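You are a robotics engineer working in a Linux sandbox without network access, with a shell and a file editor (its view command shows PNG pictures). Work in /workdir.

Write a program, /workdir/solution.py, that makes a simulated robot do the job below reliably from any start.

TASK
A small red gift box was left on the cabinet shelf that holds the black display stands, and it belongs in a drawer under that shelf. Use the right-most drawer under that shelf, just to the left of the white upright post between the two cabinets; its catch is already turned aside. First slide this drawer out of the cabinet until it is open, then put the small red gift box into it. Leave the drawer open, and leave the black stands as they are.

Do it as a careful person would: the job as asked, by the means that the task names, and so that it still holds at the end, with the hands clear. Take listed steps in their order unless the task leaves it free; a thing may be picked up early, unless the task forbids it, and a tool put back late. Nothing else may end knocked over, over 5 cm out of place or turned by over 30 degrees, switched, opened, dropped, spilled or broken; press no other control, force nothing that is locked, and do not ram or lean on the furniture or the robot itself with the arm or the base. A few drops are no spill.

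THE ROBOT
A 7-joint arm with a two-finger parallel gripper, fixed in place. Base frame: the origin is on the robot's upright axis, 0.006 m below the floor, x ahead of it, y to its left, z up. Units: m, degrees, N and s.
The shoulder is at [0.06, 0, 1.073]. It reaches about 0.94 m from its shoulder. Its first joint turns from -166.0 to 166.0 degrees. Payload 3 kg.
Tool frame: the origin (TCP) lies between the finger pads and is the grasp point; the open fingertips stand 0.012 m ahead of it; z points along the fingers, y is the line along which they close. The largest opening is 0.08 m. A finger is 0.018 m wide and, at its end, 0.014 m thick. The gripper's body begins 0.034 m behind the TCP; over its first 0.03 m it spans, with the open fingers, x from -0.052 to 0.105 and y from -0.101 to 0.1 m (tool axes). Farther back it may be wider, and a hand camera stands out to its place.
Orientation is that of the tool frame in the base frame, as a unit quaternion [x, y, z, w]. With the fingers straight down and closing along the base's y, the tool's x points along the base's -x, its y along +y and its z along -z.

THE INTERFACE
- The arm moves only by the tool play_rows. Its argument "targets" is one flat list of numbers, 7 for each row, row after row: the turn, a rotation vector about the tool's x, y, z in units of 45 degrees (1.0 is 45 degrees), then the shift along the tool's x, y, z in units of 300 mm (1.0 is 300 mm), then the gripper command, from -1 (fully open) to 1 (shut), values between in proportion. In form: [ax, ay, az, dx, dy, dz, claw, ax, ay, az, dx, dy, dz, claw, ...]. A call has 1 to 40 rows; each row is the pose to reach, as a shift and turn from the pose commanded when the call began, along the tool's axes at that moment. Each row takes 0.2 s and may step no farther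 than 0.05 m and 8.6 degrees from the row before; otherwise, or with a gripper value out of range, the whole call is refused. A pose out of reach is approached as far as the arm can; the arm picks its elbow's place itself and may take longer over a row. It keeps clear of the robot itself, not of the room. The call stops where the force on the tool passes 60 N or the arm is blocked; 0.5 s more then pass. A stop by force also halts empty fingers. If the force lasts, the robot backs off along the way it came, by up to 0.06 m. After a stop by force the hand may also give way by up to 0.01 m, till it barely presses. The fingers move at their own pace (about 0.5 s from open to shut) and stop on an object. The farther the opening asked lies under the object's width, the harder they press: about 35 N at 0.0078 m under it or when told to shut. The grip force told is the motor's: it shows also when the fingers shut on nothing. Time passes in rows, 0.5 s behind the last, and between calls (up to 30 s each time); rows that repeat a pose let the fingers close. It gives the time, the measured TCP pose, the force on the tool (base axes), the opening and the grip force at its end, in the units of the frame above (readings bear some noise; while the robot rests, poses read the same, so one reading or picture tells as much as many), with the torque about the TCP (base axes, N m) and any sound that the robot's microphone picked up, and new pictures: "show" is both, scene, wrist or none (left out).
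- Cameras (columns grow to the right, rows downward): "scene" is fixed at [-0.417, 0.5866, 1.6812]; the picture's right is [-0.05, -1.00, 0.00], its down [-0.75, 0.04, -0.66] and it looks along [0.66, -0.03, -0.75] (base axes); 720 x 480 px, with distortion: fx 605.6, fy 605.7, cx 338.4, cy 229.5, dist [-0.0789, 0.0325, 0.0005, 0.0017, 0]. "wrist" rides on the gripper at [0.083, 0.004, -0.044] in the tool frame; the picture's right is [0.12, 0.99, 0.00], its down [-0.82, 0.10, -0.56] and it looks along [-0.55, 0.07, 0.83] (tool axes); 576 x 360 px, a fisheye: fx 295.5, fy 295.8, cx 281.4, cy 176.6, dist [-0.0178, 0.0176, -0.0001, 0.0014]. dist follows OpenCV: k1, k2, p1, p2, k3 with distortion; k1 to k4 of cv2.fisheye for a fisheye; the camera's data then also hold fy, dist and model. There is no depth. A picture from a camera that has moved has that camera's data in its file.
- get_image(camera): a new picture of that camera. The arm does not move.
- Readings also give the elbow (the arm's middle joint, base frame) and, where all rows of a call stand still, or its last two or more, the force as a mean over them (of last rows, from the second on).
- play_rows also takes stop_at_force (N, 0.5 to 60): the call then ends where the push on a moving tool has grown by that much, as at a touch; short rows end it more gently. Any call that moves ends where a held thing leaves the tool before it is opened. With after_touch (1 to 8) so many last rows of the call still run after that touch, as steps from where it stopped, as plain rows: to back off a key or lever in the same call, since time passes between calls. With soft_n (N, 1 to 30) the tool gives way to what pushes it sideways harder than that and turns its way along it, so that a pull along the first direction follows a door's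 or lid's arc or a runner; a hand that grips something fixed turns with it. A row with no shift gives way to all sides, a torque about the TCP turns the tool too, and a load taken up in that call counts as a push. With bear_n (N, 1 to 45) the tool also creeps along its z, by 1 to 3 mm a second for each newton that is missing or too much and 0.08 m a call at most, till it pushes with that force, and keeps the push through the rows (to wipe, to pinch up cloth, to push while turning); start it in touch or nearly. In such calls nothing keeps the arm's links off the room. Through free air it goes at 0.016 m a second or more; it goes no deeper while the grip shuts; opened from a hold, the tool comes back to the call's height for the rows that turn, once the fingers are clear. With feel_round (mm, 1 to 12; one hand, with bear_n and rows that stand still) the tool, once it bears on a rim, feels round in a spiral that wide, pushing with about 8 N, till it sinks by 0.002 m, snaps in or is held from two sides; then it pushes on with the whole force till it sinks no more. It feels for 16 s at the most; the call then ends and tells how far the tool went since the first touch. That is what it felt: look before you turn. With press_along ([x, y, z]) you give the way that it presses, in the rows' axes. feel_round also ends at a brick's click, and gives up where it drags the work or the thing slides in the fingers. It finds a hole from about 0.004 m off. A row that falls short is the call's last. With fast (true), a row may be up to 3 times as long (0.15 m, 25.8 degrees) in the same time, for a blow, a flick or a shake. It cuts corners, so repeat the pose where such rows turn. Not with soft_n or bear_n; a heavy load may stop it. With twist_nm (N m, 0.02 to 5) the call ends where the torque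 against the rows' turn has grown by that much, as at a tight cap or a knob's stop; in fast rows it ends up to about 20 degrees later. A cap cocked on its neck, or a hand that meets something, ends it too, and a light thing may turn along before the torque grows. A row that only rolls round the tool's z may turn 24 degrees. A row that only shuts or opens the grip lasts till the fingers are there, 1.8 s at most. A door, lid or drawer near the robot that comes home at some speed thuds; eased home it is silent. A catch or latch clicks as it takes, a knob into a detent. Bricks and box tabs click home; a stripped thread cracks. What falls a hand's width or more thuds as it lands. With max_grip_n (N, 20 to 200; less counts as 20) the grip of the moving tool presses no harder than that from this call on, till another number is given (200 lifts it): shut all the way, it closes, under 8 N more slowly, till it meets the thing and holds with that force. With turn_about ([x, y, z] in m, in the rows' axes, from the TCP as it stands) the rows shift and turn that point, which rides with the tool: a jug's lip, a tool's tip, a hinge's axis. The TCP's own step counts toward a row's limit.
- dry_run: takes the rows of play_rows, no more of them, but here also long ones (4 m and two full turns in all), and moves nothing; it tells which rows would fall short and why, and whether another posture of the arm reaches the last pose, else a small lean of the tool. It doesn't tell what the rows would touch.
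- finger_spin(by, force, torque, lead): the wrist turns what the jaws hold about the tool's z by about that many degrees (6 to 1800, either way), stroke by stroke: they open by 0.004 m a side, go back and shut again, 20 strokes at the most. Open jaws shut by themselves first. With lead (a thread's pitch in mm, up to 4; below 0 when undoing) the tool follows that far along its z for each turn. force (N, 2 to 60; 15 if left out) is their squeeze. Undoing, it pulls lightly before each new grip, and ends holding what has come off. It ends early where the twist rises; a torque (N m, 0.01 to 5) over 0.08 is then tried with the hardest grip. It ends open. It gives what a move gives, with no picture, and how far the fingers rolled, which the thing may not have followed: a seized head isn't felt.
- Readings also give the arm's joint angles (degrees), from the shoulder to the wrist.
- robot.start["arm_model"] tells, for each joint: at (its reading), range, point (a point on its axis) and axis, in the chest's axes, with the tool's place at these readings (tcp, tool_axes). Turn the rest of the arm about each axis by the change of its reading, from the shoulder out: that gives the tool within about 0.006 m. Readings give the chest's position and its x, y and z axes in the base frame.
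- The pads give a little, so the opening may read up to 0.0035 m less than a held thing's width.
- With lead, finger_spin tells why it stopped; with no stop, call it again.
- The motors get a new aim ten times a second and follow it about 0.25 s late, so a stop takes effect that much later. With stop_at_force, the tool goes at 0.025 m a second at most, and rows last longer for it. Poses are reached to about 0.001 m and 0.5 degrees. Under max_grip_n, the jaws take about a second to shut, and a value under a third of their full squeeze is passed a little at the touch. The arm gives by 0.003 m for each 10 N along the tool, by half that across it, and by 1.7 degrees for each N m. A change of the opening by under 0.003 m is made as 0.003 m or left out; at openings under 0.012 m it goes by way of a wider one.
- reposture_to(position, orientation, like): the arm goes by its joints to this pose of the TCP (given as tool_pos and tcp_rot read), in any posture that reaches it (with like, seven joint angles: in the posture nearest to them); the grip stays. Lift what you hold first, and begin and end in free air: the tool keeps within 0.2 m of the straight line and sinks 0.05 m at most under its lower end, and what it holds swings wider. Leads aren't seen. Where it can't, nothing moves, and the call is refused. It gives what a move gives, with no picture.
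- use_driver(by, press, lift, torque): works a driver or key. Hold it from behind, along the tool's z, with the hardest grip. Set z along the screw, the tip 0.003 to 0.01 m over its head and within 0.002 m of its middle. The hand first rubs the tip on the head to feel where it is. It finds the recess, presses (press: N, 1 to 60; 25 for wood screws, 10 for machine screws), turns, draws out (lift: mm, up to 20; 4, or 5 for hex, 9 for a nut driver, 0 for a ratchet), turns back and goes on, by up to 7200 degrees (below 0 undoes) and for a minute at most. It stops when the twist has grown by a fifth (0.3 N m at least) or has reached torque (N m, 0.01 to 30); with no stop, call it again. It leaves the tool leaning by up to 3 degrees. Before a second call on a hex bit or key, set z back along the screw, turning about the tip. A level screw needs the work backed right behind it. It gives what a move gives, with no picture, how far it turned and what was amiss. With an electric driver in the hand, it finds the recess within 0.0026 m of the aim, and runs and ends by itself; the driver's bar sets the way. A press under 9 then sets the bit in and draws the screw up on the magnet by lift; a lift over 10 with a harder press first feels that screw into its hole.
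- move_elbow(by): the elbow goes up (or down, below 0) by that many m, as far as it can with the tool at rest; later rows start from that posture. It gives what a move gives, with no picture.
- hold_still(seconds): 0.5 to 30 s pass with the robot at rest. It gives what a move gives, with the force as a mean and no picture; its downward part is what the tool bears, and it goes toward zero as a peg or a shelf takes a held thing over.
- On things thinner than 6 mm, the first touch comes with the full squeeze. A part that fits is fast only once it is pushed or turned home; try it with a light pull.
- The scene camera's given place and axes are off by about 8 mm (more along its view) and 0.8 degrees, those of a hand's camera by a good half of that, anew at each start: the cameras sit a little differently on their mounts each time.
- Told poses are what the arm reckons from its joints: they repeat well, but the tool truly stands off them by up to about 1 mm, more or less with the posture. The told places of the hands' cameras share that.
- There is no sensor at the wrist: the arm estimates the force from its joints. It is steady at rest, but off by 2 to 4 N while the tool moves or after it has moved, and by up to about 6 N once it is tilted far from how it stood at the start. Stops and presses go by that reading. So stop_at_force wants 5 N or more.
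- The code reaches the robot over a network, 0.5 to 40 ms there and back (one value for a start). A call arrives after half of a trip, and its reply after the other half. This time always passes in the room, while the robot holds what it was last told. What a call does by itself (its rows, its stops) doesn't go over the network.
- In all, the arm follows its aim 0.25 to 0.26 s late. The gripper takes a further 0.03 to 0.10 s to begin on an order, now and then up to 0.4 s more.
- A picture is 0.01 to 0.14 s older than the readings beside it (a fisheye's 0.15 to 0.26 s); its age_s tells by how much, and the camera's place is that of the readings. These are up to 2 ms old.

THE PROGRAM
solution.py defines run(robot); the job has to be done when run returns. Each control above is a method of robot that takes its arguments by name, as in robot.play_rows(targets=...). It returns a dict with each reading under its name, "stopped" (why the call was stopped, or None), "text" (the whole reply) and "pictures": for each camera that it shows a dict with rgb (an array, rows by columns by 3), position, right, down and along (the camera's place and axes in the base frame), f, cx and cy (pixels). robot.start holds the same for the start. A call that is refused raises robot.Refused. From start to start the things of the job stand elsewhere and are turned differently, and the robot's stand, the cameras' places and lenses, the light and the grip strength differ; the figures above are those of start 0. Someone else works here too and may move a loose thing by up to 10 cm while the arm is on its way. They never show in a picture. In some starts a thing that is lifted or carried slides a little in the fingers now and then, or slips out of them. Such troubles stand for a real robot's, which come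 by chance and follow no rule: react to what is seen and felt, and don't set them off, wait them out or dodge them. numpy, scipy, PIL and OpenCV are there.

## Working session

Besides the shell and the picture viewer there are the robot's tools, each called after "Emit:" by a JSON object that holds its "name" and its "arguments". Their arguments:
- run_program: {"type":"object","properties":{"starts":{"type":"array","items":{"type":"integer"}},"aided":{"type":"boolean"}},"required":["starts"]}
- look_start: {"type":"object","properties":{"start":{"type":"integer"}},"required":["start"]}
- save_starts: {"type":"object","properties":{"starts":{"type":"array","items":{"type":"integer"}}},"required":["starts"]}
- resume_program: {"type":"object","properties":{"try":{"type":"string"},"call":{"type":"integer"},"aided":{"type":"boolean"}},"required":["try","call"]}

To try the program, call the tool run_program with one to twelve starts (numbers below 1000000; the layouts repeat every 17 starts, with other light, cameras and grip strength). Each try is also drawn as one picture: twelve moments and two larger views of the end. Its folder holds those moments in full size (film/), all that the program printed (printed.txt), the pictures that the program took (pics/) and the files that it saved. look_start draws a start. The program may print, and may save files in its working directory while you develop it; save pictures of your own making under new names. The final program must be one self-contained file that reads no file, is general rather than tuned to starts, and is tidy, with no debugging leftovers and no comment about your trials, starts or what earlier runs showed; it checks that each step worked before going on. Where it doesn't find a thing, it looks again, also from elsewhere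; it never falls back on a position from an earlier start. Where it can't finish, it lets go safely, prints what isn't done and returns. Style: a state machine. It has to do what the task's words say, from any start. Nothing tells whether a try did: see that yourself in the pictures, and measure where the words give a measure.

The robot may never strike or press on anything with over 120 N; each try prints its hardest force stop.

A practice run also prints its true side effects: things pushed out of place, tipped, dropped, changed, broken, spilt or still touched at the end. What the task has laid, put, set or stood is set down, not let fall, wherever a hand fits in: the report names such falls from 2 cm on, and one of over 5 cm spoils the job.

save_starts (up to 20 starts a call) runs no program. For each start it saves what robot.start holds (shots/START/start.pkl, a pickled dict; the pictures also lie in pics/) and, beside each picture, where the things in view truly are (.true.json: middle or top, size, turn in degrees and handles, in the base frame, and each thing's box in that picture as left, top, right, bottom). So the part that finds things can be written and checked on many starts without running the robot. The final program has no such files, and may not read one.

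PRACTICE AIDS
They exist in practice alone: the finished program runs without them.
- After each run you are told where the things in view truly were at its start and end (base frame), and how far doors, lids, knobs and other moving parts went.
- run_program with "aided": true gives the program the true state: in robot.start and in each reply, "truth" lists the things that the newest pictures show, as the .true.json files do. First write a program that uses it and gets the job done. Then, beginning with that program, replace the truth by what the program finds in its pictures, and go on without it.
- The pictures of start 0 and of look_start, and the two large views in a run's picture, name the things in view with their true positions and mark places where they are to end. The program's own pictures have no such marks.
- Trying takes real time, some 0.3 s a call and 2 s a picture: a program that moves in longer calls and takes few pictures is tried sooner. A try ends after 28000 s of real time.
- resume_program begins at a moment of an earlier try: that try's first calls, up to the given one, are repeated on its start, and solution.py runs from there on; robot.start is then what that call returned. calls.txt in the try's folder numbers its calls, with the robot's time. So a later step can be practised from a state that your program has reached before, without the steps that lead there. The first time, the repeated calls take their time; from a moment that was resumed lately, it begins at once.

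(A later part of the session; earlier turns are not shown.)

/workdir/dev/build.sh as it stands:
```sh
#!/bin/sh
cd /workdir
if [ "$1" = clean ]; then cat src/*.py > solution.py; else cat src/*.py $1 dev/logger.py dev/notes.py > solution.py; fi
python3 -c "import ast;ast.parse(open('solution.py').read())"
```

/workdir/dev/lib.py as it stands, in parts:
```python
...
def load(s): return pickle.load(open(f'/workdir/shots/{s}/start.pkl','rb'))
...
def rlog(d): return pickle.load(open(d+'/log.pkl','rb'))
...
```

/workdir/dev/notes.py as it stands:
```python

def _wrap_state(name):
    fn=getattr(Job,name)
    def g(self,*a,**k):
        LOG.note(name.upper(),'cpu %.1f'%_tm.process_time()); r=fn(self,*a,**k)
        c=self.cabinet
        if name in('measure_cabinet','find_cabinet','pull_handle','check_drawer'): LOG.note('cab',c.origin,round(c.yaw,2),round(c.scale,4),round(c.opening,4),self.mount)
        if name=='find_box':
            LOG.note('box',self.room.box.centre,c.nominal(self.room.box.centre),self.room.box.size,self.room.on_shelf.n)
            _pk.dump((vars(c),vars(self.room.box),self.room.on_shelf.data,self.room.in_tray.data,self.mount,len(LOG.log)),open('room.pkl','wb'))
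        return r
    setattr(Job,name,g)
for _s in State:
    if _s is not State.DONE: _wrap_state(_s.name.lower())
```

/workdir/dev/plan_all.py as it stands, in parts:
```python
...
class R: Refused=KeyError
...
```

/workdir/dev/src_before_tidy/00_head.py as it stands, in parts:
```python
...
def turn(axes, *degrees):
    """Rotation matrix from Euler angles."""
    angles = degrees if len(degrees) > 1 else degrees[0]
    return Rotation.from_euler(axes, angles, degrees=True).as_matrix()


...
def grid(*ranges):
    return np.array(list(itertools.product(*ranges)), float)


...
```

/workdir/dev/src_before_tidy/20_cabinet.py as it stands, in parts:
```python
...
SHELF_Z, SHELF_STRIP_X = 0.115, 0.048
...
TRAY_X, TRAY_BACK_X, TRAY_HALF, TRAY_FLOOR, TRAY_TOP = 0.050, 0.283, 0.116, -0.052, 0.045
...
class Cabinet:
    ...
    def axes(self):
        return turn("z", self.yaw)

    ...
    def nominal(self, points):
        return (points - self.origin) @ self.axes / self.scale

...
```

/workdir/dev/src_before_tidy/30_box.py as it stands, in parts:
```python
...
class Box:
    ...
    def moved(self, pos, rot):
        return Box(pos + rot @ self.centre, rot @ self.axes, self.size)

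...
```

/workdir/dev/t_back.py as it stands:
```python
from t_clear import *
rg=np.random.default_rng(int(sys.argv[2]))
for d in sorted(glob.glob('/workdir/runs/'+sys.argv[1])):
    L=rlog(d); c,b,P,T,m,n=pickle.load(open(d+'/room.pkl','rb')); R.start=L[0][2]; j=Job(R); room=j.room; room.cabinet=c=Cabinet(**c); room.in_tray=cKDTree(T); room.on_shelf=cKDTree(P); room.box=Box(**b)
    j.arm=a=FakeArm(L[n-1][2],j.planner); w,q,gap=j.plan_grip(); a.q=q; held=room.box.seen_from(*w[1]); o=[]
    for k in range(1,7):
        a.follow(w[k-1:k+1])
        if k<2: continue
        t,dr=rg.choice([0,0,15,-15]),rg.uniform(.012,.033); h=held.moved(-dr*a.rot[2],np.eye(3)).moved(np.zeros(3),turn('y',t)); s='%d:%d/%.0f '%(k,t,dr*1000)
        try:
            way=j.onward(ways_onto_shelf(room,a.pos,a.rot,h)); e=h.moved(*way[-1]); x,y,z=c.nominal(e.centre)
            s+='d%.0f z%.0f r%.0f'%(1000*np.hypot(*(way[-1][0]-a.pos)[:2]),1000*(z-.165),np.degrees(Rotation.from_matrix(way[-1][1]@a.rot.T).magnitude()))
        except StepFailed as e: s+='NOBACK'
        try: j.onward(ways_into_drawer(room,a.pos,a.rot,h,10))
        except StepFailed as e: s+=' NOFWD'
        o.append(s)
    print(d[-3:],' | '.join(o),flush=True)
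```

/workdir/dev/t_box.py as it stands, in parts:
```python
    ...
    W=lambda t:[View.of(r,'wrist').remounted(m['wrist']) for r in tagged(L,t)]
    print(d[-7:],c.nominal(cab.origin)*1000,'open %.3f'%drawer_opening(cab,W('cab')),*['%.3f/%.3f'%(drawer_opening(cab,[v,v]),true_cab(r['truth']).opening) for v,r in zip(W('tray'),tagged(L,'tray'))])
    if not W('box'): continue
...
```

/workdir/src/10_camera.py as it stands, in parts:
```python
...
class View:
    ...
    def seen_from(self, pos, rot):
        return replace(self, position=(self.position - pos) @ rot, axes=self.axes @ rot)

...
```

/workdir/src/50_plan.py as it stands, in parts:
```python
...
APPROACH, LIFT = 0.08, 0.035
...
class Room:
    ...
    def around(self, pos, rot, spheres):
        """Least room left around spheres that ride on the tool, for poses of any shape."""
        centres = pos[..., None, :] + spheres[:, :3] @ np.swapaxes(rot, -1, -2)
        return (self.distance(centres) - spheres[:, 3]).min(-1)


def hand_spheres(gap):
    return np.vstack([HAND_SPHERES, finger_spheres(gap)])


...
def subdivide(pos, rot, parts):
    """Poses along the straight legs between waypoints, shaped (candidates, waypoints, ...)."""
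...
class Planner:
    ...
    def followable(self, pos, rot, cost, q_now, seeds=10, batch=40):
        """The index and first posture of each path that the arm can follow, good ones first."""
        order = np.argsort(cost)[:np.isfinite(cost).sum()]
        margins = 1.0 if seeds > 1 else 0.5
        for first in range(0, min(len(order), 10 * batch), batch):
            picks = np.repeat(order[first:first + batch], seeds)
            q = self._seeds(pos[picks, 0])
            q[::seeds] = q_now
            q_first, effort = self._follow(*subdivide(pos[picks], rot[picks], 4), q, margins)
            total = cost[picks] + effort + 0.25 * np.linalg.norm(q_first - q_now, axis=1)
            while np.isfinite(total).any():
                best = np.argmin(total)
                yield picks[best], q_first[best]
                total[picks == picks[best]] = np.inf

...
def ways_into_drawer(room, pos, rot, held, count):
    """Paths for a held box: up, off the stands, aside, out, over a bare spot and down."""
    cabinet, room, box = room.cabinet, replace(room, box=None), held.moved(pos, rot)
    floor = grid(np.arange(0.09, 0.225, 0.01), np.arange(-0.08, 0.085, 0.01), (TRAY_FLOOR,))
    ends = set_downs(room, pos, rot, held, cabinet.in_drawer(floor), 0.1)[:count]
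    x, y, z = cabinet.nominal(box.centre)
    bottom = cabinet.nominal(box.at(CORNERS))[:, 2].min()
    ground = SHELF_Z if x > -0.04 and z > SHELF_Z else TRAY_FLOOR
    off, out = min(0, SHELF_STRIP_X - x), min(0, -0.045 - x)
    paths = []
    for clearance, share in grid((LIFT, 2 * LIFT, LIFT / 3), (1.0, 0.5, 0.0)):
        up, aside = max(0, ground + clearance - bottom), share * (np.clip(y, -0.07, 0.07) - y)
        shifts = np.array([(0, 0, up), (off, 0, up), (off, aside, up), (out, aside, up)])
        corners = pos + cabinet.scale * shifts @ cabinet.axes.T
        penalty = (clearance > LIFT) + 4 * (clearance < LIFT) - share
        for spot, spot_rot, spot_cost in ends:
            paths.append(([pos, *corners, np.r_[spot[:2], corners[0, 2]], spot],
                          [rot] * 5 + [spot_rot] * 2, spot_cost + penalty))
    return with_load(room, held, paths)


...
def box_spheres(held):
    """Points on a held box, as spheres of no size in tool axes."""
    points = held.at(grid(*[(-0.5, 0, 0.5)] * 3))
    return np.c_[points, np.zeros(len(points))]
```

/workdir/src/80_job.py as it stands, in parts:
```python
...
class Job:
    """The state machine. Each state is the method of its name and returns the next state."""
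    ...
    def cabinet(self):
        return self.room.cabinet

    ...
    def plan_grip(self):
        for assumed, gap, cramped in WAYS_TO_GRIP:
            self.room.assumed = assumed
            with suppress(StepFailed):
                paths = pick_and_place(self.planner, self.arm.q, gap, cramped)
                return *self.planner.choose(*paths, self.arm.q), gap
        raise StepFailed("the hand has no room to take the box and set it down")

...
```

View /workdir/dev/m0.png

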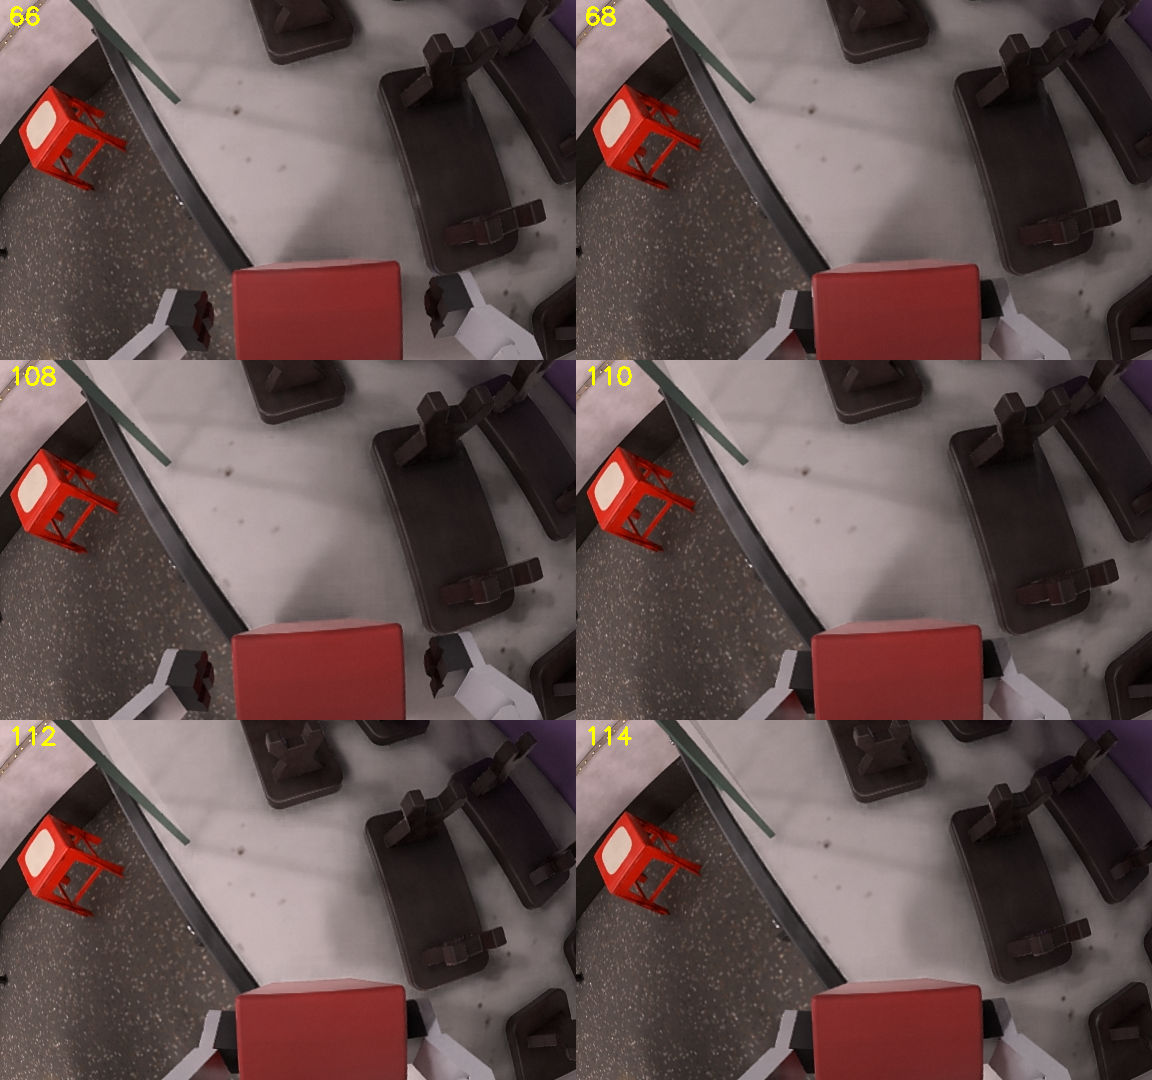

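Emit:
{"name": "run_program", "arguments": {"starts": [654321]}}

```text
start 654321: the program ran to its end; ended at 123 s after 74 calls; force stops 0; side effects: none; picture: runs/023_start654321/film.png
truly, at the start (base frame, m): short cabinet fourth drawer middle [0.478, 0.716, 0.827], slid to 0.0 (shut 0.0, open 0.236); gift box middle [0.295, 0.783, 1.001], turned -79.0 degrees
truly, at the end (base frame, m): short cabinet fourth drawer middle [0.312, 0.551, 0.827], slid to 0.2341 (shut 0.0, open 0.236); gift box middle [0.377, 0.537, 0.841], turned 172.0 degrees; short cabinet fourth drawer top [0.328, 0.567, 0.794], turned -45.0 degrees; polish bottle middle [0.437, 0.666, 1.006], turned -97.0 degrees; short cabinet fourth drawer catch middle [0.418, 0.601, 0.933], turned to 90.0 degrees (shut 0.0, open 90.0); leather purse middle [0.318, 0.629, 0.833], turned -43.0 degrees; leather purse middle [0.248, 0.559, 0.802], turned -45.0 degrees; leather purse middle [0.315, 0.628, 0.817], turned -44.0 degrees; leather purse middle [0.318, 0.627, 0.802], turned -44.0 degrees; plate easel middle [0.488, 0.729, 1.301], turned -55.0 degrees; display stand middle [0.492, 0.737, 0.988], turned -62.0 degrees; short cabinet third drawer catch middle [0.194, 0.827, 0.894], turned to -0.0 degrees (shut 0.0, open 90.0); display stand middle [0.364, 0.866, 0.988], turned -69.0 degrees; brass wall plate middle [0.484, 0.727, 1.347], turned -55.0 degrees; display stand middle [0.557, 0.808, 0.988], turned -51.0 degrees
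truly, parts that move: short cabinet fourth drawer slides from 0 (shut) to 236 (open) mm: 0 at the start, 0 to 236.2 on the way, 234.1 at the end; short cabinet fourth drawer catch turns from 0 (shut) to 90 (open) degrees: 90 at the start, 90 to 90 on the way, 90 at the end; short cabinet third drawer catch turns from 0 (shut) to 90 (open) degrees: -0 at the start, -0 to -0 on the way, -0 at the end; short cabinet third drawer slides from 0 (shut) to 236 (open) mm: 0 at the start, 0 to 0 on the way, 0 at the end; long cabinet first drawer catch turns from 0 (shut) to 90 (open) degrees: -0 at the start, -0 to -0 on the way, -0 at the end; long cabinet first drawer slides from 0 (shut) to 236 (open) mm: 0 at the start, 0 to 0 on the way, 0 at the end
Done: the drawer is 99% open and the box is in it.
```

```bash
cd /workdir && cat > solution.py <<'EOF'
def run(robot):
    print(robot.start["text"][:900])
    r = robot.get_image(camera="wrist")
    print([t for t in r.get("truth", []) if "gift" in str(t)])
EOF
```

```text
(no output)
```

Emit:
{"name": "resume_program", "arguments": {"try": "022_start654321", "call": 94, "aided": true}}

```text
start 654321: the program ran to its end; ended at 149 s after 1 calls; force stops 0; side effects: red box on the floor; picture: runs/024_start654321/film.png
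truly, at the start (base frame, m): short cabinet fourth drawer middle [0.478, 0.716, 0.827], slid to 0.0 (shut 0.0, open 0.236); gift box middle [0.295, 0.783, 1.001], turned -79.0 degrees
truly, at the end (base frame, m): short cabinet fourth drawer middle [0.312, 0.551, 0.827], slid to 0.2337 (shut 0.0, open 0.236); gift box middle [0.154, 0.59, 0.022], turned 21.0 degrees; short cabinet fourth drawer top [0.329, 0.568, 0.794], turned -45.0 degrees; short cabinet third drawer catch middle [0.194, 0.827, 0.894], turned to -0.0 degrees (shut 0.0, open 90.0); display stand middle [0.364, 0.866, 0.988], turned -69.0 degrees; polish bottle middle [0.437, 0.666, 1.006], turned -97.0 degrees; leather purse middle [0.319, 0.629, 0.833], turned -43.0 degrees; leather purse middle [0.316, 0.628, 0.817], turned -44.0 degrees; display stand middle [0.492, 0.737, 0.988], turned -62.0 degrees; display stand middle [0.249, 0.987, 0.988], turned -66.0 degrees; leather purse middle [0.318, 0.627, 0.802], turned -44.0 degrees; leather purse middle [0.248, 0.559, 0.802], turned -45.0 degrees; short cabinet third drawer middle [0.282, 0.914, 0.827], slid to 0.0 (shut 0.0, open 0.236); display stand middle [0.443, 0.928, 0.988], turned -54.0 degrees; plate easel middle [0.488, 0.729, 1.301], turned -55.0 degrees; display stand middle [0.557, 0.808, 0.988], turned -51.0 degrees
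truly, parts that move: short cabinet fourth drawer slides from 0 (shut) to 236 (open) mm: 0 at the start, 0 to 236.2 on the way, 233.7 at the end; short cabinet fourth drawer catch turns from 0 (shut) to 90 (open) degrees: 90 at the start, 90 to 90 on the way, 90 at the end; short cabinet third drawer catch turns from 0 (shut) to 90 (open) degrees: -0 at the start, -0 to -0 on the way, -0 at the end; short cabinet third drawer slides from 0 (shut) to 236 (open) mm: 0 at the start, 0 to 0 on the way, 0 at the end; long cabinet first drawer catch turns from 0 (shut) to 90 (open) degrees: -0 at the start, -0 to -0 on the way, -0 at the end; long cabinet first drawer slides from 0 (shut) to 236 (open) mm: 0 at the start, 0 to 0 on the way, 0 at the end; short cabinet second glass door slides from 0 (shut) to 472 (open) mm: 459.3 at the start, 459.3 to 459.3 on the way, 459.3 at the end; short cabinet second drawer catch turns from 0 (shut) to 90 (open) degrees: -0 at the start, -0 to -0 on the way, -0 at the end
clock: 149.0
tool_pos: [0.2353, 0.7208, 1.0591]
tcp_rot: [0.599, 0.708, 0.233, -0.293]
ft_force: [1.1, 1.0, 1.0]
torque: [-0.06, 0.08, 0.05]
finger_gap: 0.0
gripper_force: 18.2
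joint angles: [14.6, 50.3, 70.1, 103.0, -53.4, 22.6, -176.4]
elbow: [0.2929, 0.1409, 1.253]
joints allow a turn about the tool's z of: [360.0, -40.0]
chest position: [-0.0001, -0.0, 1.0731]
chest axes: [[1.0, 0.0, 0.0], [0.0, 1.0, 0.0], [0.0, 0.0, 1.0]]
heard: thud
stopped in row 8: the held thing left the tool; the commanded pose is now the measured one
[{'name': 'gift box', 'centre': [0.152, 0.595, 0.022], 'size': [0.038, 0.047, 0.094], 'yaw': 16.0, 'tilt': 90, 'foot_top_z': [-0.007, 0.052]}]
```

```bash
cd /workdir && sh dev/build.sh clean && cmp solution.py dev/solution_v21.py && ls -t runs | head -3
```

```text
024_start654321
023_start654321
022_start654321
```

```bash
cd /workdir && cat dev/t_rp.py; cat dev/lib.py | head -60; ls runs/*/room.pkl | wc -l
```

```text
from t_clear import *
import t_clear
for d in sorted(glob.glob('/workdir/runs/'+sys.argv[1])):
    L=rlog(d); c,b,P,T,m,n=pickle.load(open(d+'/room.pkl','rb')); R.start=L[0][2]; j=Job(R); j.room.cabinet=Cabinet(**c); j.room.in_tray=cKDTree(T); j.arm.q=np.radians(L[n-1][2]['joint angles'])
    t_clear.stands=lambda c:cKDTree(P)
    print(d[-8:],*plan(j,Box(**b)),'depth %.3f'%(b['centre'][2]+Box(**b).upright()[1]/2-j.plan_grip()[0][1][0][2]),flush=True)
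import glob,pickle,json,sys,time
for f in sorted(glob.glob('/workdir/src/[0-8]*.py')): exec(compile(open(f).read(),f,'exec'),globals())
np.set_printoptions(precision=3,suppress=True,linewidth=220)
def load(s): return pickle.load(open(f'/workdir/shots/{s}/start.pkl','rb'))
def truth(s): return json.load(open(f'/workdir/shots/{s}/pics/000_scene.true.json'))['things']+json.load(open(f'/workdir/shots/{s}/pics/000_wrist.true.json'))['things']
def frame_from_truth(T):
    N={t['name']:t for t in T if 'centre' in t}
    dr=N['short cabinet fourth drawer']; a=-unit(dr['axis']); h=np.array(dr['handles'][0])+a*dr['now']
    M=np.array([a,np.cross(UP,a),UP]).T
    return h,M,dr['shut_open'][1]/0.25,N
RUNS=sorted(glob.glob('/workdir/runs/00[89]_start*'),key=lambda d:int(d.split('start')[1]))
def rlog(d): return pickle.load(open(d+'/log.pkl','rb'))
def tagged(L,tag,cam='wrist'): return [r for n,k,r in L if any(a[0]==tag for a in r.get('notes',[])) and cam in r.get('pictures',{})]
def true_cab(T):
    ds=[t for t in T if t['name']=='short cabinet fourth drawer' and 'now' in t]
    if not ds: return None
    t=ds[0]; a=-unit(t['axis']); s=t['shut_open'][1]/0.25
    return Cabinet(np.array(t['handles'][0])+a*t['now'],np.degrees(np.arctan2(a[1],a[0])),s,t['now']/s)
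def true_box(T):
    for t in T:
        if t['name']=='gift box': return Box(np.array(t['centre']),turn('z',t['yaw']),np.array(t['size']))
def montage(ims,c,name='/workdir/dev/w.png',scale=1):
    ims=list(ims)
    while len(ims)%c: ims.append(ims[0]*0)
    m=np.vstack([np.hstack(ims[i:i+c]) for i in range(0,len(ims),c)])
    cv2.imwrite(name,cv2.resize(m,None,fx=scale,fy=scale,interpolation=cv2.INTER_AREA)[...,::-1] if m.ndim==3 else m)
43
```

```bash
cd /workdir/dev && cat > t_over.py <<'EOF'
from t_clear import *
for d in sorted(sum((glob.glob('/workdir/runs/'+g) for g in sys.argv[1:]),[])):
    L=rlog(d); c,b,P,T,m,n=pickle.load(open(d+'/room.pkl','rb')); R.start=L[0][2]; j=Job(R); cab=j.room.cabinet=Cabinet(**c); j.room.in_tray=cKDTree(T); j.arm.q=np.radians(L[n-1][2]['joint angles'])
    j.room.on_shelf=cKDTree(P); j.room.box=box=Box(**b); t=time.time()
    way,q,gap=j.plan_grip(); t=time.time()-t; held=box.seen_from(*way[1]); C=np.array([cab.nominal(held.moved(*w).centre) for w in way[1:]])
    pos,rot=subdivide(*[np.array([[w[k] for w in way[2:]]]) for k in (0,1)],20); F=cab.nominal(pos[0]+rot[0]@held.centre)
    rm=replace(j.room,box=None)
    print(d[-12:],int(d.split('start')[1])%17,'box',C[0,:2],'y past the rail %.3f'%F[F[:,0]<0.013,1].max(),'hand %.3f load %.3f'%(rm.around(pos[:,:-20],rot[:,:-20],hand_spheres(.055)).min(),replace(rm,assumed=()).around(pos[:,:-20],rot[:,:-20],box_spheres(held)).min()),'along',way[1][1][:,2]@cab.axes,'%.1fs'%t,flush=True)
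EOF
export OMP_NUM_THREADS=1 OPENBLAS_NUM_THREADS=1; (python3 t_over.py '017*' '023*' > a.txt 2>&1 &) ; python3 t_over.py '018*' '019*1[23]?' '014*' > b.txt 2>&1; sleep 3; cat a.txt b.txt
```

```text
017_start120 1 box [0.047 0.194] y past the rail 0.070 hand 0.021 load 0.019 along [ 0.28   0.489 -0.826] 0.6s
017_start121 2 box [0.021 0.159] y past the rail 0.070 hand 0.039 load 0.029 along [ 0.327  0.059 -0.943] 1.8s
017_start122 3 box [0.044 0.048] y past the rail 0.048 hand 0.023 load 0.028 along [ 0.348 -0.169 -0.922] 2.7s
017_start123 4 box [0.059 0.168] y past the rail 0.070 hand 0.010 load 0.022 along [ 0.443  0.032 -0.896] 1.8s
017_start124 5 box [0.057 0.067] y past the rail 0.067 hand 0.037 load 0.022 along [ 0.373 -0.418 -0.828] 1.0s
017_start125 6 box [0.071 0.072] y past the rail 0.070 hand 0.024 load 0.031 along [ 0.408  0.183 -0.895] 3.0s
017_start126 7 box [0.049 0.109] y past the rail 0.070 hand 0.033 load 0.031 along [ 0.372 -0.171 -0.912] 2.0s
017_start127 8 box [0.054 0.183] y past the rail 0.127 hand 0.030 load 0.028 along [ 0.37   0.593 -0.715] 1.5s
017_start128 9 box [0.037 0.164] y past the rail 0.070 hand 0.010 load 0.017 along [ 0.327 -0.055 -0.943] 1.4s
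_start654321 8 box [0.055 0.187] y past the rail 0.129 hand 0.029 load 0.020 along [ 0.367  0.597 -0.713] 1.5s
/014_start26 9 box [0.043 0.158] y past the rail 0.070 hand 0.020 load 0.017 along [ 0.291  0.473 -0.832] 2.0s
/014_start45 11 box [0.047 0.049] y past the rail 0.049 hand 0.030 load 0.031 along [ 0.323 -0.244 -0.914] 3.8s
/014_start64 13 box [0.061 0.042] y past the rail 0.042 hand 0.021 load 0.019 along [ 0.482 -0.421 -0.768] 1.5s
/014_start75 7 box [0.048 0.109] y past the rail 0.070 hand 0.034 load 0.031 along [ 0.374 -0.163 -0.913] 2.5s
018_start124 5 box [0.037 0.088] y past the rail 0.070 hand 0.041 load 0.031 along [ 0.338 -0.401 -0.851] 2.4s
/018_start34 0 box [0.082 0.139] y past the rail 0.070 hand 0.032 load 0.028 along [ 0.626 -0.011 -0.78 ] 3.4s
/018_start68 0 box [0.082 0.139] y past the rail 0.070 hand 0.032 load 0.028 along [ 0.615 -0.014 -0.788] 2.5s
/018_start83 15 box [0.06  0.071] y past the rail 0.070 hand 0.028 load 0.025 along [ 0.379 -0.111 -0.919] 5.1s
/018_start86 1 box [0.048 0.195] y past the rail 0.070 hand 0.027 load 0.019 along [ 0.275  0.49  -0.827] 0.6s
/018_start90 5 box [0.059 0.063] y past the rail 0.063 hand 0.032 load 0.028 along [ 0.354 -0.433 -0.829] 2.6s
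/018_start94 9 box [0.044 0.158] y past the rail 0.070 hand 0.019 load 0.017 along [ 0.317  0.534 -0.784] 2.0s
019_start129 10 box [0.044 0.077] y past the rail 0.070 hand 0.024 load 0.023 along [ 0.327  0.239 -0.914] 1.6s
019_start130 11 box [0.046 0.049] y past the rail 0.049 hand 0.031 load 0.024 along [ 0.32  -0.245 -0.915] 4.0s
019_start131 12 box [0.065 0.159] y past the rail 0.070 hand 0.016 load 0.018 along [ 0.432 -0.006 -0.902] 1.1s
```

```bash
cd /workdir && cat > /tmp/e.py <<'EOF'
def sub(f,a,b):
    p='src/'+f; s=open(p).read(); assert s.count(a)==1,(f,a,s.count(a)); open(p,'w').write(s.replace(a,b))
sub('50_plan.py','''    """Paths for a held box: up, off the stands, aside, out, over a bare spot and down."""
''','''    """Paths for a held box: up, off the stands, aside, out, over a bare spot and down.

    Those on which the shelf or the drawer is always under the box are preferred.
    """
''')
sub('50_plan.py','''    off, out = min(0, SHELF_STRIP_X - x), min(0, -0.045 - x)
    paths = []
    for clearance, share in grid((LIFT, 2 * LIFT, LIFT / 3), (1.0, 0.5, 0.0)):
        up, aside = max(0, ground + clearance - bottom), share * (np.clip(y, -0.07, 0.07) - y)
        shifts = np.array([(0, 0, up), (off, 0, up), (off, aside, up), (out, aside, up)])
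        corners = pos + cabinet.scale * shifts @ cabinet.axes.T
        penalty = (clearance > LIFT) + 4 * (clearance < LIFT) - share
''','''    off, out, aside = min(0, SHELF_STRIP_X - x), min(0, -0.045 - x), np.clip(y, -0.07, 0.07) - y
    # How much of the way aside is done before and after the box comes out over the rail.
    shares = ((1, 1), (0.7, 0.9), (0.5, 0.75), (0.5, 0.5), (0, 0))
    paths = []
    for clearance, (early, late) in itertools.product((LIFT, 2 * LIFT, LIFT / 3), shares):
        up = max(0, ground + clearance - bottom)
        shifts = [(0, 0, up), (off, 0, up), (off, early * aside, up), (out, late * aside, up)]
        corners = pos + cabinet.scale * (shifts @ cabinet.axes.T)
        beside = abs(y + (early + late) / 2 * aside) - TRAY_HALF
        penalty = np.clip(beside / 0.03, 0, 1) - 0.5 * early
        penalty += (clearance > LIFT) + 4 * (clearance < LIFT)
''')
EOF
python3 /tmp/e.py && cd dev && export OMP_NUM_THREADS=1 OPENBLAS_NUM_THREADS=1; (python3 t_over.py '017*' '023*' > a.txt 2>&1 &) ; python3 t_over.py '018*' '019*1[23]?' '014*' > b.txt 2>&1; sleep 3; cat a.txt b.txt
```

```text
017_start120 1 box [0.047 0.194] y past the rail 0.070 hand 0.021 load 0.019 along [ 0.28   0.489 -0.826] 0.6s
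017_start121 2 box [0.021 0.159] y past the rail 0.070 hand 0.039 load 0.029 along [ 0.327  0.059 -0.943] 2.1s
017_start122 3 box [0.044 0.048] y past the rail 0.048 hand 0.023 load 0.028 along [ 0.348 -0.169 -0.922] 3.1s
017_start123 4 box [0.059 0.168] y past the rail 0.070 hand 0.010 load 0.022 along [ 0.443  0.032 -0.896] 2.0s
017_start124 5 box [0.057 0.067] y past the rail 0.067 hand 0.037 load 0.022 along [ 0.373 -0.418 -0.828] 1.2s
017_start125 6 box [0.071 0.072] y past the rail 0.070 hand 0.024 load 0.031 along [ 0.408  0.183 -0.895] 3.9s
017_start126 7 box [0.049 0.109] y past the rail 0.070 hand 0.033 load 0.031 along [ 0.372 -0.171 -0.912] 2.2s
017_start127 8 box [0.054 0.183] y past the rail 0.070 hand 0.011 load 0.025 along [ 0.37   0.593 -0.715] 1.8s
017_start128 9 box [0.037 0.164] y past the rail 0.070 hand 0.010 load 0.017 along [ 0.327 -0.055 -0.943] 1.5s
_start654321 8 box [0.055 0.187] y past the rail 0.117 hand 0.023 load 0.020 along [ 0.367  0.597 -0.713] 1.6s
/014_start26 9 box [0.043 0.158] y past the rail 0.070 hand 0.020 load 0.017 along [ 0.291  0.473 -0.832] 2.4s
/014_start45 11 box [0.047 0.049] y past the rail 0.049 hand 0.030 load 0.031 along [ 0.323 -0.244 -0.914] 4.3s
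/014_start64 13 box [0.061 0.042] y past the rail 0.042 hand 0.021 load 0.019 along [ 0.482 -0.421 -0.768] 1.7s
/014_start75 7 box [0.048 0.109] y past the rail 0.070 hand 0.034 load 0.031 along [ 0.374 -0.163 -0.913] 2.8s
018_start124 5 box [0.037 0.088] y past the rail 0.070 hand 0.041 load 0.031 along [ 0.338 -0.401 -0.851] 2.8s
/018_start34 0 box [0.082 0.139] y past the rail 0.070 hand 0.032 load 0.028 along [ 0.626 -0.011 -0.78 ] 4.2s
/018_start68 0 box [0.082 0.139] y past the rail 0.070 hand 0.032 load 0.028 along [ 0.615 -0.014 -0.788] 3.0s
/018_start83 15 box [0.06  0.071] y past the rail 0.070 hand 0.028 load 0.025 along [ 0.379 -0.111 -0.919] 6.4s
/018_start86 1 box [0.048 0.195] y past the rail 0.070 hand 0.027 load 0.019 along [ 0.275  0.49  -0.827] 0.6s
/018_start90 5 box [0.059 0.063] y past the rail 0.063 hand 0.032 load 0.028 along [ 0.354 -0.433 -0.829] 3.3s
/018_start94 9 box [0.044 0.158] y past the rail 0.070 hand 0.019 load 0.017 along [ 0.317  0.534 -0.784] 2.4s
019_start129 10 box [0.044 0.077] y past the rail 0.070 hand 0.024 load 0.023 along [ 0.327  0.239 -0.914] 1.7s
019_start130 11 box [0.046 0.049] y past the rail 0.049 hand 0.031 load 0.024 along [ 0.32  -0.245 -0.915] 4.7s
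019_start131 12 box [0.065 0.159] y past the rail 0.070 hand 0.016 load 0.018 along [ 0.432 -0.006 -0.902] 1.2s
```

```bash
cd /workdir && sed -i 's/min(len(order), 10 \* batch)/min(len(order), 16 * batch)/' src/50_plan.py && cd dev && cat t_moved.py | head -30 && export OMP_NUM_THREADS=1 OPENBLAS_NUM_THREADS=1; (timeout 500 python3 t_back.py '017*' 1 > a.txt 2>&1 &) ; cat > t_over2.py <<'EOF'
from t_clear import *
rng=np.random.default_rng(1)
for d in ['/workdir/runs/023_start654321','/workdir/runs/017_start127']:
  for i in range(10):
    L=rlog(d); c,b,P,T,m,n=pickle.load(open(d+'/room.pkl','rb')); R.start=L[0][2]; j=Job(R); cab=j.room.cabinet=Cabinet(**c); j.room.in_tray=cKDTree(T); j.arm.q=np.radians(L[n-1][2]['joint angles'])
    j.planner.random=np.random.default_rng(i)
    j.room.on_shelf=cKDTree(P); box=Box(**b); j.room.box=box=Box(box.centre+cab.axes@(rng.normal(0,.003),rng.normal(0,.008),0),turn('z',rng.normal(0,5))@box.axes,box.size)
    way,q,gap=j.plan_grip(); held=box.seen_from(*way[1])
    pos,rot=subdivide(*[np.array([[w[k] for w in way[2:]]]) for k in (0,1)],20); F=cab.nominal(pos[0]+rot[0]@held.centre)
    print('%.3f/%.3f'%(F[F[:,0]<0.013,1].max(),replace(j.room,box=None).around(pos[:,:-20],rot[:,:-20],hand_spheres(.055)).min()),end=' ',flush=True)
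  print()
EOF
python3 t_over2.py; wait; sleep 20; cut -c1-200 a.txt | tail -12
```

```text
from t_clear import *
mode,seed,n=sys.argv[1],int(sys.argv[2]),int(sys.argv[3]); rg=np.random.default_rng(seed); ok=0
for i in range(n):
    st=rg.integers(17); j,box=setup(st); c=j.cabinet; c.opening=.25; j.room.in_tray=purses(c); s=c.scale
    if mode=='up':
        x,y,yaw=rg.uniform(.03,.075),rg.uniform(-.06,.26),rg.uniform(0,180); box=Box(c.at((x,y,.165)),turn('z',c.yaw+yaw),BOX_SIZE*s)
    else:
        size=np.array([.04,.1,.05] if rg.random()<.5 else [.05,.1,.04]); x,y,yaw=rg.uniform(.03,.06),rg.uniform(-.03,.22),rg.uniform(-35,35); box=Box(c.at((x,y,.115+size[2]/2)),turn('z',c.yaw+yaw),size*s)
    try: r=plan(j,box); ok+=1; 
    except StepFailed as e: r=('FAIL',str(e)[:20])
    if r[0]=='FAIL' or 'NOSTANDS' in [x for x in r if isinstance(x,str)] or len(sys.argv)>4: print(st,'%.3f %.3f %.0f'%(x,y,yaw),*r,flush=True)
print(ok,'of',n)
0.132/0.028 0.132/0.032 0.097/0.015 0.187/0.017 0.116/0.022 0.096/0.014 0.116/0.019 0.134/0.029 0.070/0.015 0.096/0.015 
0.174/0.025 0.129/0.013 0.110/0.022 0.111/0.022 0.175/0.031 0.070/0.014 0.118/0.028 0.070/0.017 0.174/0.027 0.093/0.014 
120 2:0/32 d3 z0 r2 | 3:15/15 d7 z0 r16 | 4:-15/19 d10 z0 r18 | 5:-15/21 d99 z0 r25 | 6:0/21 d167 z0 r60
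121 2:-15/24 d8 z1 r8 | 3:0/28 d13 z1 r1 | 4:0/23 d14 z1 r1 | 5:-15/29 d70 z1 r8 | 6:0/18 d119 z1 r0
122 2:0/15 d2 z0 r3 | 3:0/20 d2 z0 r3 | 4:-15/18 d6 z0 r7 | 5:0/28 d71 z0 r3 | 6:0/22 d105 z0 r10
123 2:0/33 d11 z-1 r1 | 3:15/27 d7 z-1 r14 | 4:-15/23 d10 z-1 r10 | 5:-15/15 d71 z-1 r10 | 6:0/32 d115 z-1 r30
124 2:0/14 d2 z-2 r2 | 3:15/25 d8 z-2 r14 | 4:0/25 d2 z-2 r2 | 5:-15/31 d81 z-2 r16 | 6:0/23 d118 z-2 r0
125 2:0/22 d1 z-1 r2 | 3:0/25 d2 z-1 r2 | 4:0/30 d2 z-1 r2 | 5:0/17 d85 z-1 r2 | 6:15/30 d130 z-1 r15
126 2:15/23 d9 z0 r16 | 3:15/28 d9 z0 r16 | 4:0/29 d1 z0 r1 | 5:0/26 d82 z0 r1 | 6:-15/16 d125 z0 r9
127 2:-15/29 d8 z0 r16 | 3:0/14 d1 z0 r2 | 4:0/30 d2 z0 r2 | 5:15/30 d75 z0 r18 | 6:-15/22 d131 z0 r15
128 2:15/12 d6 z1 r21 | 3:0/26 d5 z1 r6 | 4:0/30 d6 z1 r6 | 5:15/18 d72 z1 r21 | 6:0/25 d118 z1 r10
```

```bash
cd /workdir && sed -i 's|penalty = np.clip(beside / 0.03, 0, 1) - 0.5 \* early|penalty = np.clip(beside / 0.025, 0, 2) - 0.5 * early|' src/50_plan.py && cd dev && export OMP_NUM_THREADS=1 OPENBLAS_NUM_THREADS=1; python3 t_over2.py
```

```text
0.132/0.028 0.195/0.032 0.097/0.015 0.117/0.013 0.116/0.022 0.096/0.014 0.116/0.019 0.198/0.029 0.070/0.015 0.096/0.015 
0.111/0.022 0.189/0.013 0.110/0.022 0.111/0.022 0.123/0.027 0.070/0.014 0.118/0.028 0.070/0.017 0.093/0.016 0.093/0.014 
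```

```bash
cd /workdir && sed -i 's|return \*self.planner.choose(\*paths, self.arm.q), gap|return *self.planner.choose(*paths, self.arm.q, seeds=30), gap|' src/80_job.py && grep -n "seeds=30" src/80_job.py && cd dev && export OMP_NUM_THREADS=1 OPENBLAS_NUM_THREADS=1; (python3 t_over2.py > a.txt 2>&1; python3 t_over.py '018*' >> a.txt 2>&1) & cd /workdir/dev; python3 t_over.py '017*' '019*1[23]?' '014*' > b.txt 2>&1; wait; cat a.txt b.txt
```

```text
326:                return *self.planner.choose(*paths, self.arm.q, seeds=30), gap
0.120/0.025 0.120/0.025 0.119/0.025 0.129/0.026 0.116/0.022 0.096/0.014 0.116/0.023 0.121/0.023 0.070/0.015 0.118/0.024 
0.070/0.011 0.117/0.013 0.092/0.014 0.111/0.022 0.123/0.027 0.095/0.019 0.118/0.028 0.070/0.017 0.112/0.024 0.093/0.014 
018_start124 5 box [0.037 0.088] y past the rail 0.070 hand 0.041 load 0.031 along [ 0.338 -0.401 -0.851] 3.3s
/018_start34 0 box [0.082 0.139] y past the rail 0.070 hand 0.032 load 0.028 along [ 0.626 -0.011 -0.78 ] 4.8s
/018_start68 0 box [0.082 0.139] y past the rail 0.070 hand 0.032 load 0.028 along [ 0.615 -0.014 -0.788] 3.6s
/018_start83 15 box [0.06  0.071] y past the rail 0.070 hand 0.028 load 0.025 along [ 0.379 -0.111 -0.919] 7.2s
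/018_start86 1 box [0.048 0.195] y past the rail 0.070 hand 0.027 load 0.019 along [ 0.275  0.49  -0.827] 0.9s
/018_start90 5 box [0.059 0.063] y past the rail 0.063 hand 0.032 load 0.028 along [ 0.354 -0.433 -0.829] 3.6s
/018_start94 9 box [0.044 0.158] y past the rail 0.070 hand 0.019 load 0.017 along [ 0.317  0.534 -0.784] 3.5s
/014_start26 9 box [0.043 0.158] y past the rail 0.070 hand 0.020 load 0.017 along [ 0.291  0.473 -0.832] 3.1s
/014_start45 11 box [0.047 0.049] y past the rail 0.049 hand 0.030 load 0.031 along [ 0.323 -0.244 -0.914] 4.7s
/014_start64 13 box [0.061 0.042] y past the rail 0.042 hand 0.021 load 0.019 along [ 0.482 -0.421 -0.768] 2.1s
/014_start75 7 box [0.048 0.109] y past the rail 0.070 hand 0.034 load 0.031 along [ 0.374 -0.163 -0.913] 3.3s
017_start120 1 box [0.047 0.194] y past the rail 0.070 hand 0.021 load 0.019 along [ 0.28   0.489 -0.826] 0.9s
017_start121 2 box [0.021 0.159] y past the rail 0.070 hand 0.039 load 0.029 along [ 0.327  0.059 -0.943] 2.6s
017_start122 3 box [0.044 0.048] y past the rail 0.048 hand 0.023 load 0.028 along [ 0.348 -0.169 -0.922] 3.5s
017_start123 4 box [0.059 0.168] y past the rail 0.070 hand 0.010 load 0.022 along [ 0.443  0.032 -0.896] 2.4s
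017_start124 5 box [0.057 0.067] y past the rail 0.067 hand 0.037 load 0.022 along [ 0.373 -0.418 -0.828] 1.5s
017_start125 6 box [0.071 0.072] y past the rail 0.070 hand 0.024 load 0.031 along [ 0.408  0.183 -0.895] 4.4s
017_start126 7 box [0.049 0.109] y past the rail 0.070 hand 0.033 load 0.031 along [ 0.372 -0.171 -0.912] 2.6s
017_start127 8 box [0.054 0.183] y past the rail 0.115 hand 0.025 load 0.028 along [ 0.37   0.593 -0.715] 2.0s
017_start128 9 box [0.037 0.164] y past the rail 0.070 hand 0.010 load 0.017 along [ 0.327 -0.055 -0.943] 1.9s
019_start129 10 box [0.044 0.077] y past the rail 0.070 hand 0.024 load 0.023 along [ 0.327  0.239 -0.914] 2.0s
019_start130 11 box [0.046 0.049] y past the rail 0.049 hand 0.031 load 0.024 along [ 0.32  -0.245 -0.915] 5.2s
019_start131 12 box [0.065 0.159] y past the rail 0.070 hand 0.016 load 0.018 along [ 0.432 -0.006 -0.902] 1.6s
```

```bash
cd /workdir/dev && export OMP_NUM_THREADS=1 OPENBLAS_NUM_THREADS=1; (timeout 450 python3 t_moved.py up 1 30 > a.txt 2>&1) & timeout 450 python3 t_moved.py up 2 30 > b.txt 2>&1; wait; cut -c1-160 a.txt b.txt; cd /workdir && sh dev/build.sh clean && awk 'length>100' solution.py | wc -l && grep -c -E "LOG|_pk|truth" solution.py
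```

```text
1 0.052 0.254 173 gap 0.080 skew 24 yaw 59 pitch 55 | in 8 glass@10 s19 | carry 6 glass@0 s24 | load 5 glass@3 s18 [-0.1  -0.07] NOSTANDS 4s
3 0.069 0.220 85 gap 0.080 skew 24 yaw 61 pitch 40 | in -0 st2@10 s24 | carry 4 st2@0 s24 | load -10 st1@0 s18 [-0.05 -0.05] NOSTANDS 5s
12 0.059 0.198 173 gap 0.080 skew 24 yaw 17 pitch 45 | in 8 st1@10 s24 | carry 10 arm@58 s0 | load 3 st1@0 s0 [-0.07 -0.06] NOSTANDS 5s
15 0.052 0.226 76 gap 0.080 skew 16 yaw 60 pitch 50 | in 9 st1@10 s21 | carry 5 wallR@59 s6 | load 4 st1@0 s18 [-0.1  -0.07] NOSTANDS 5s
30 of 30
16 0.058 0.250 123 gap 0.080 skew 24 yaw 57 pitch 50 | in 4 glass@10 s24 | carry 2 glass@0 s24 | load -5 st1@0 s0 [-0.04 -0.04] NOSTANDS 2s
30 of 30
0
0
```

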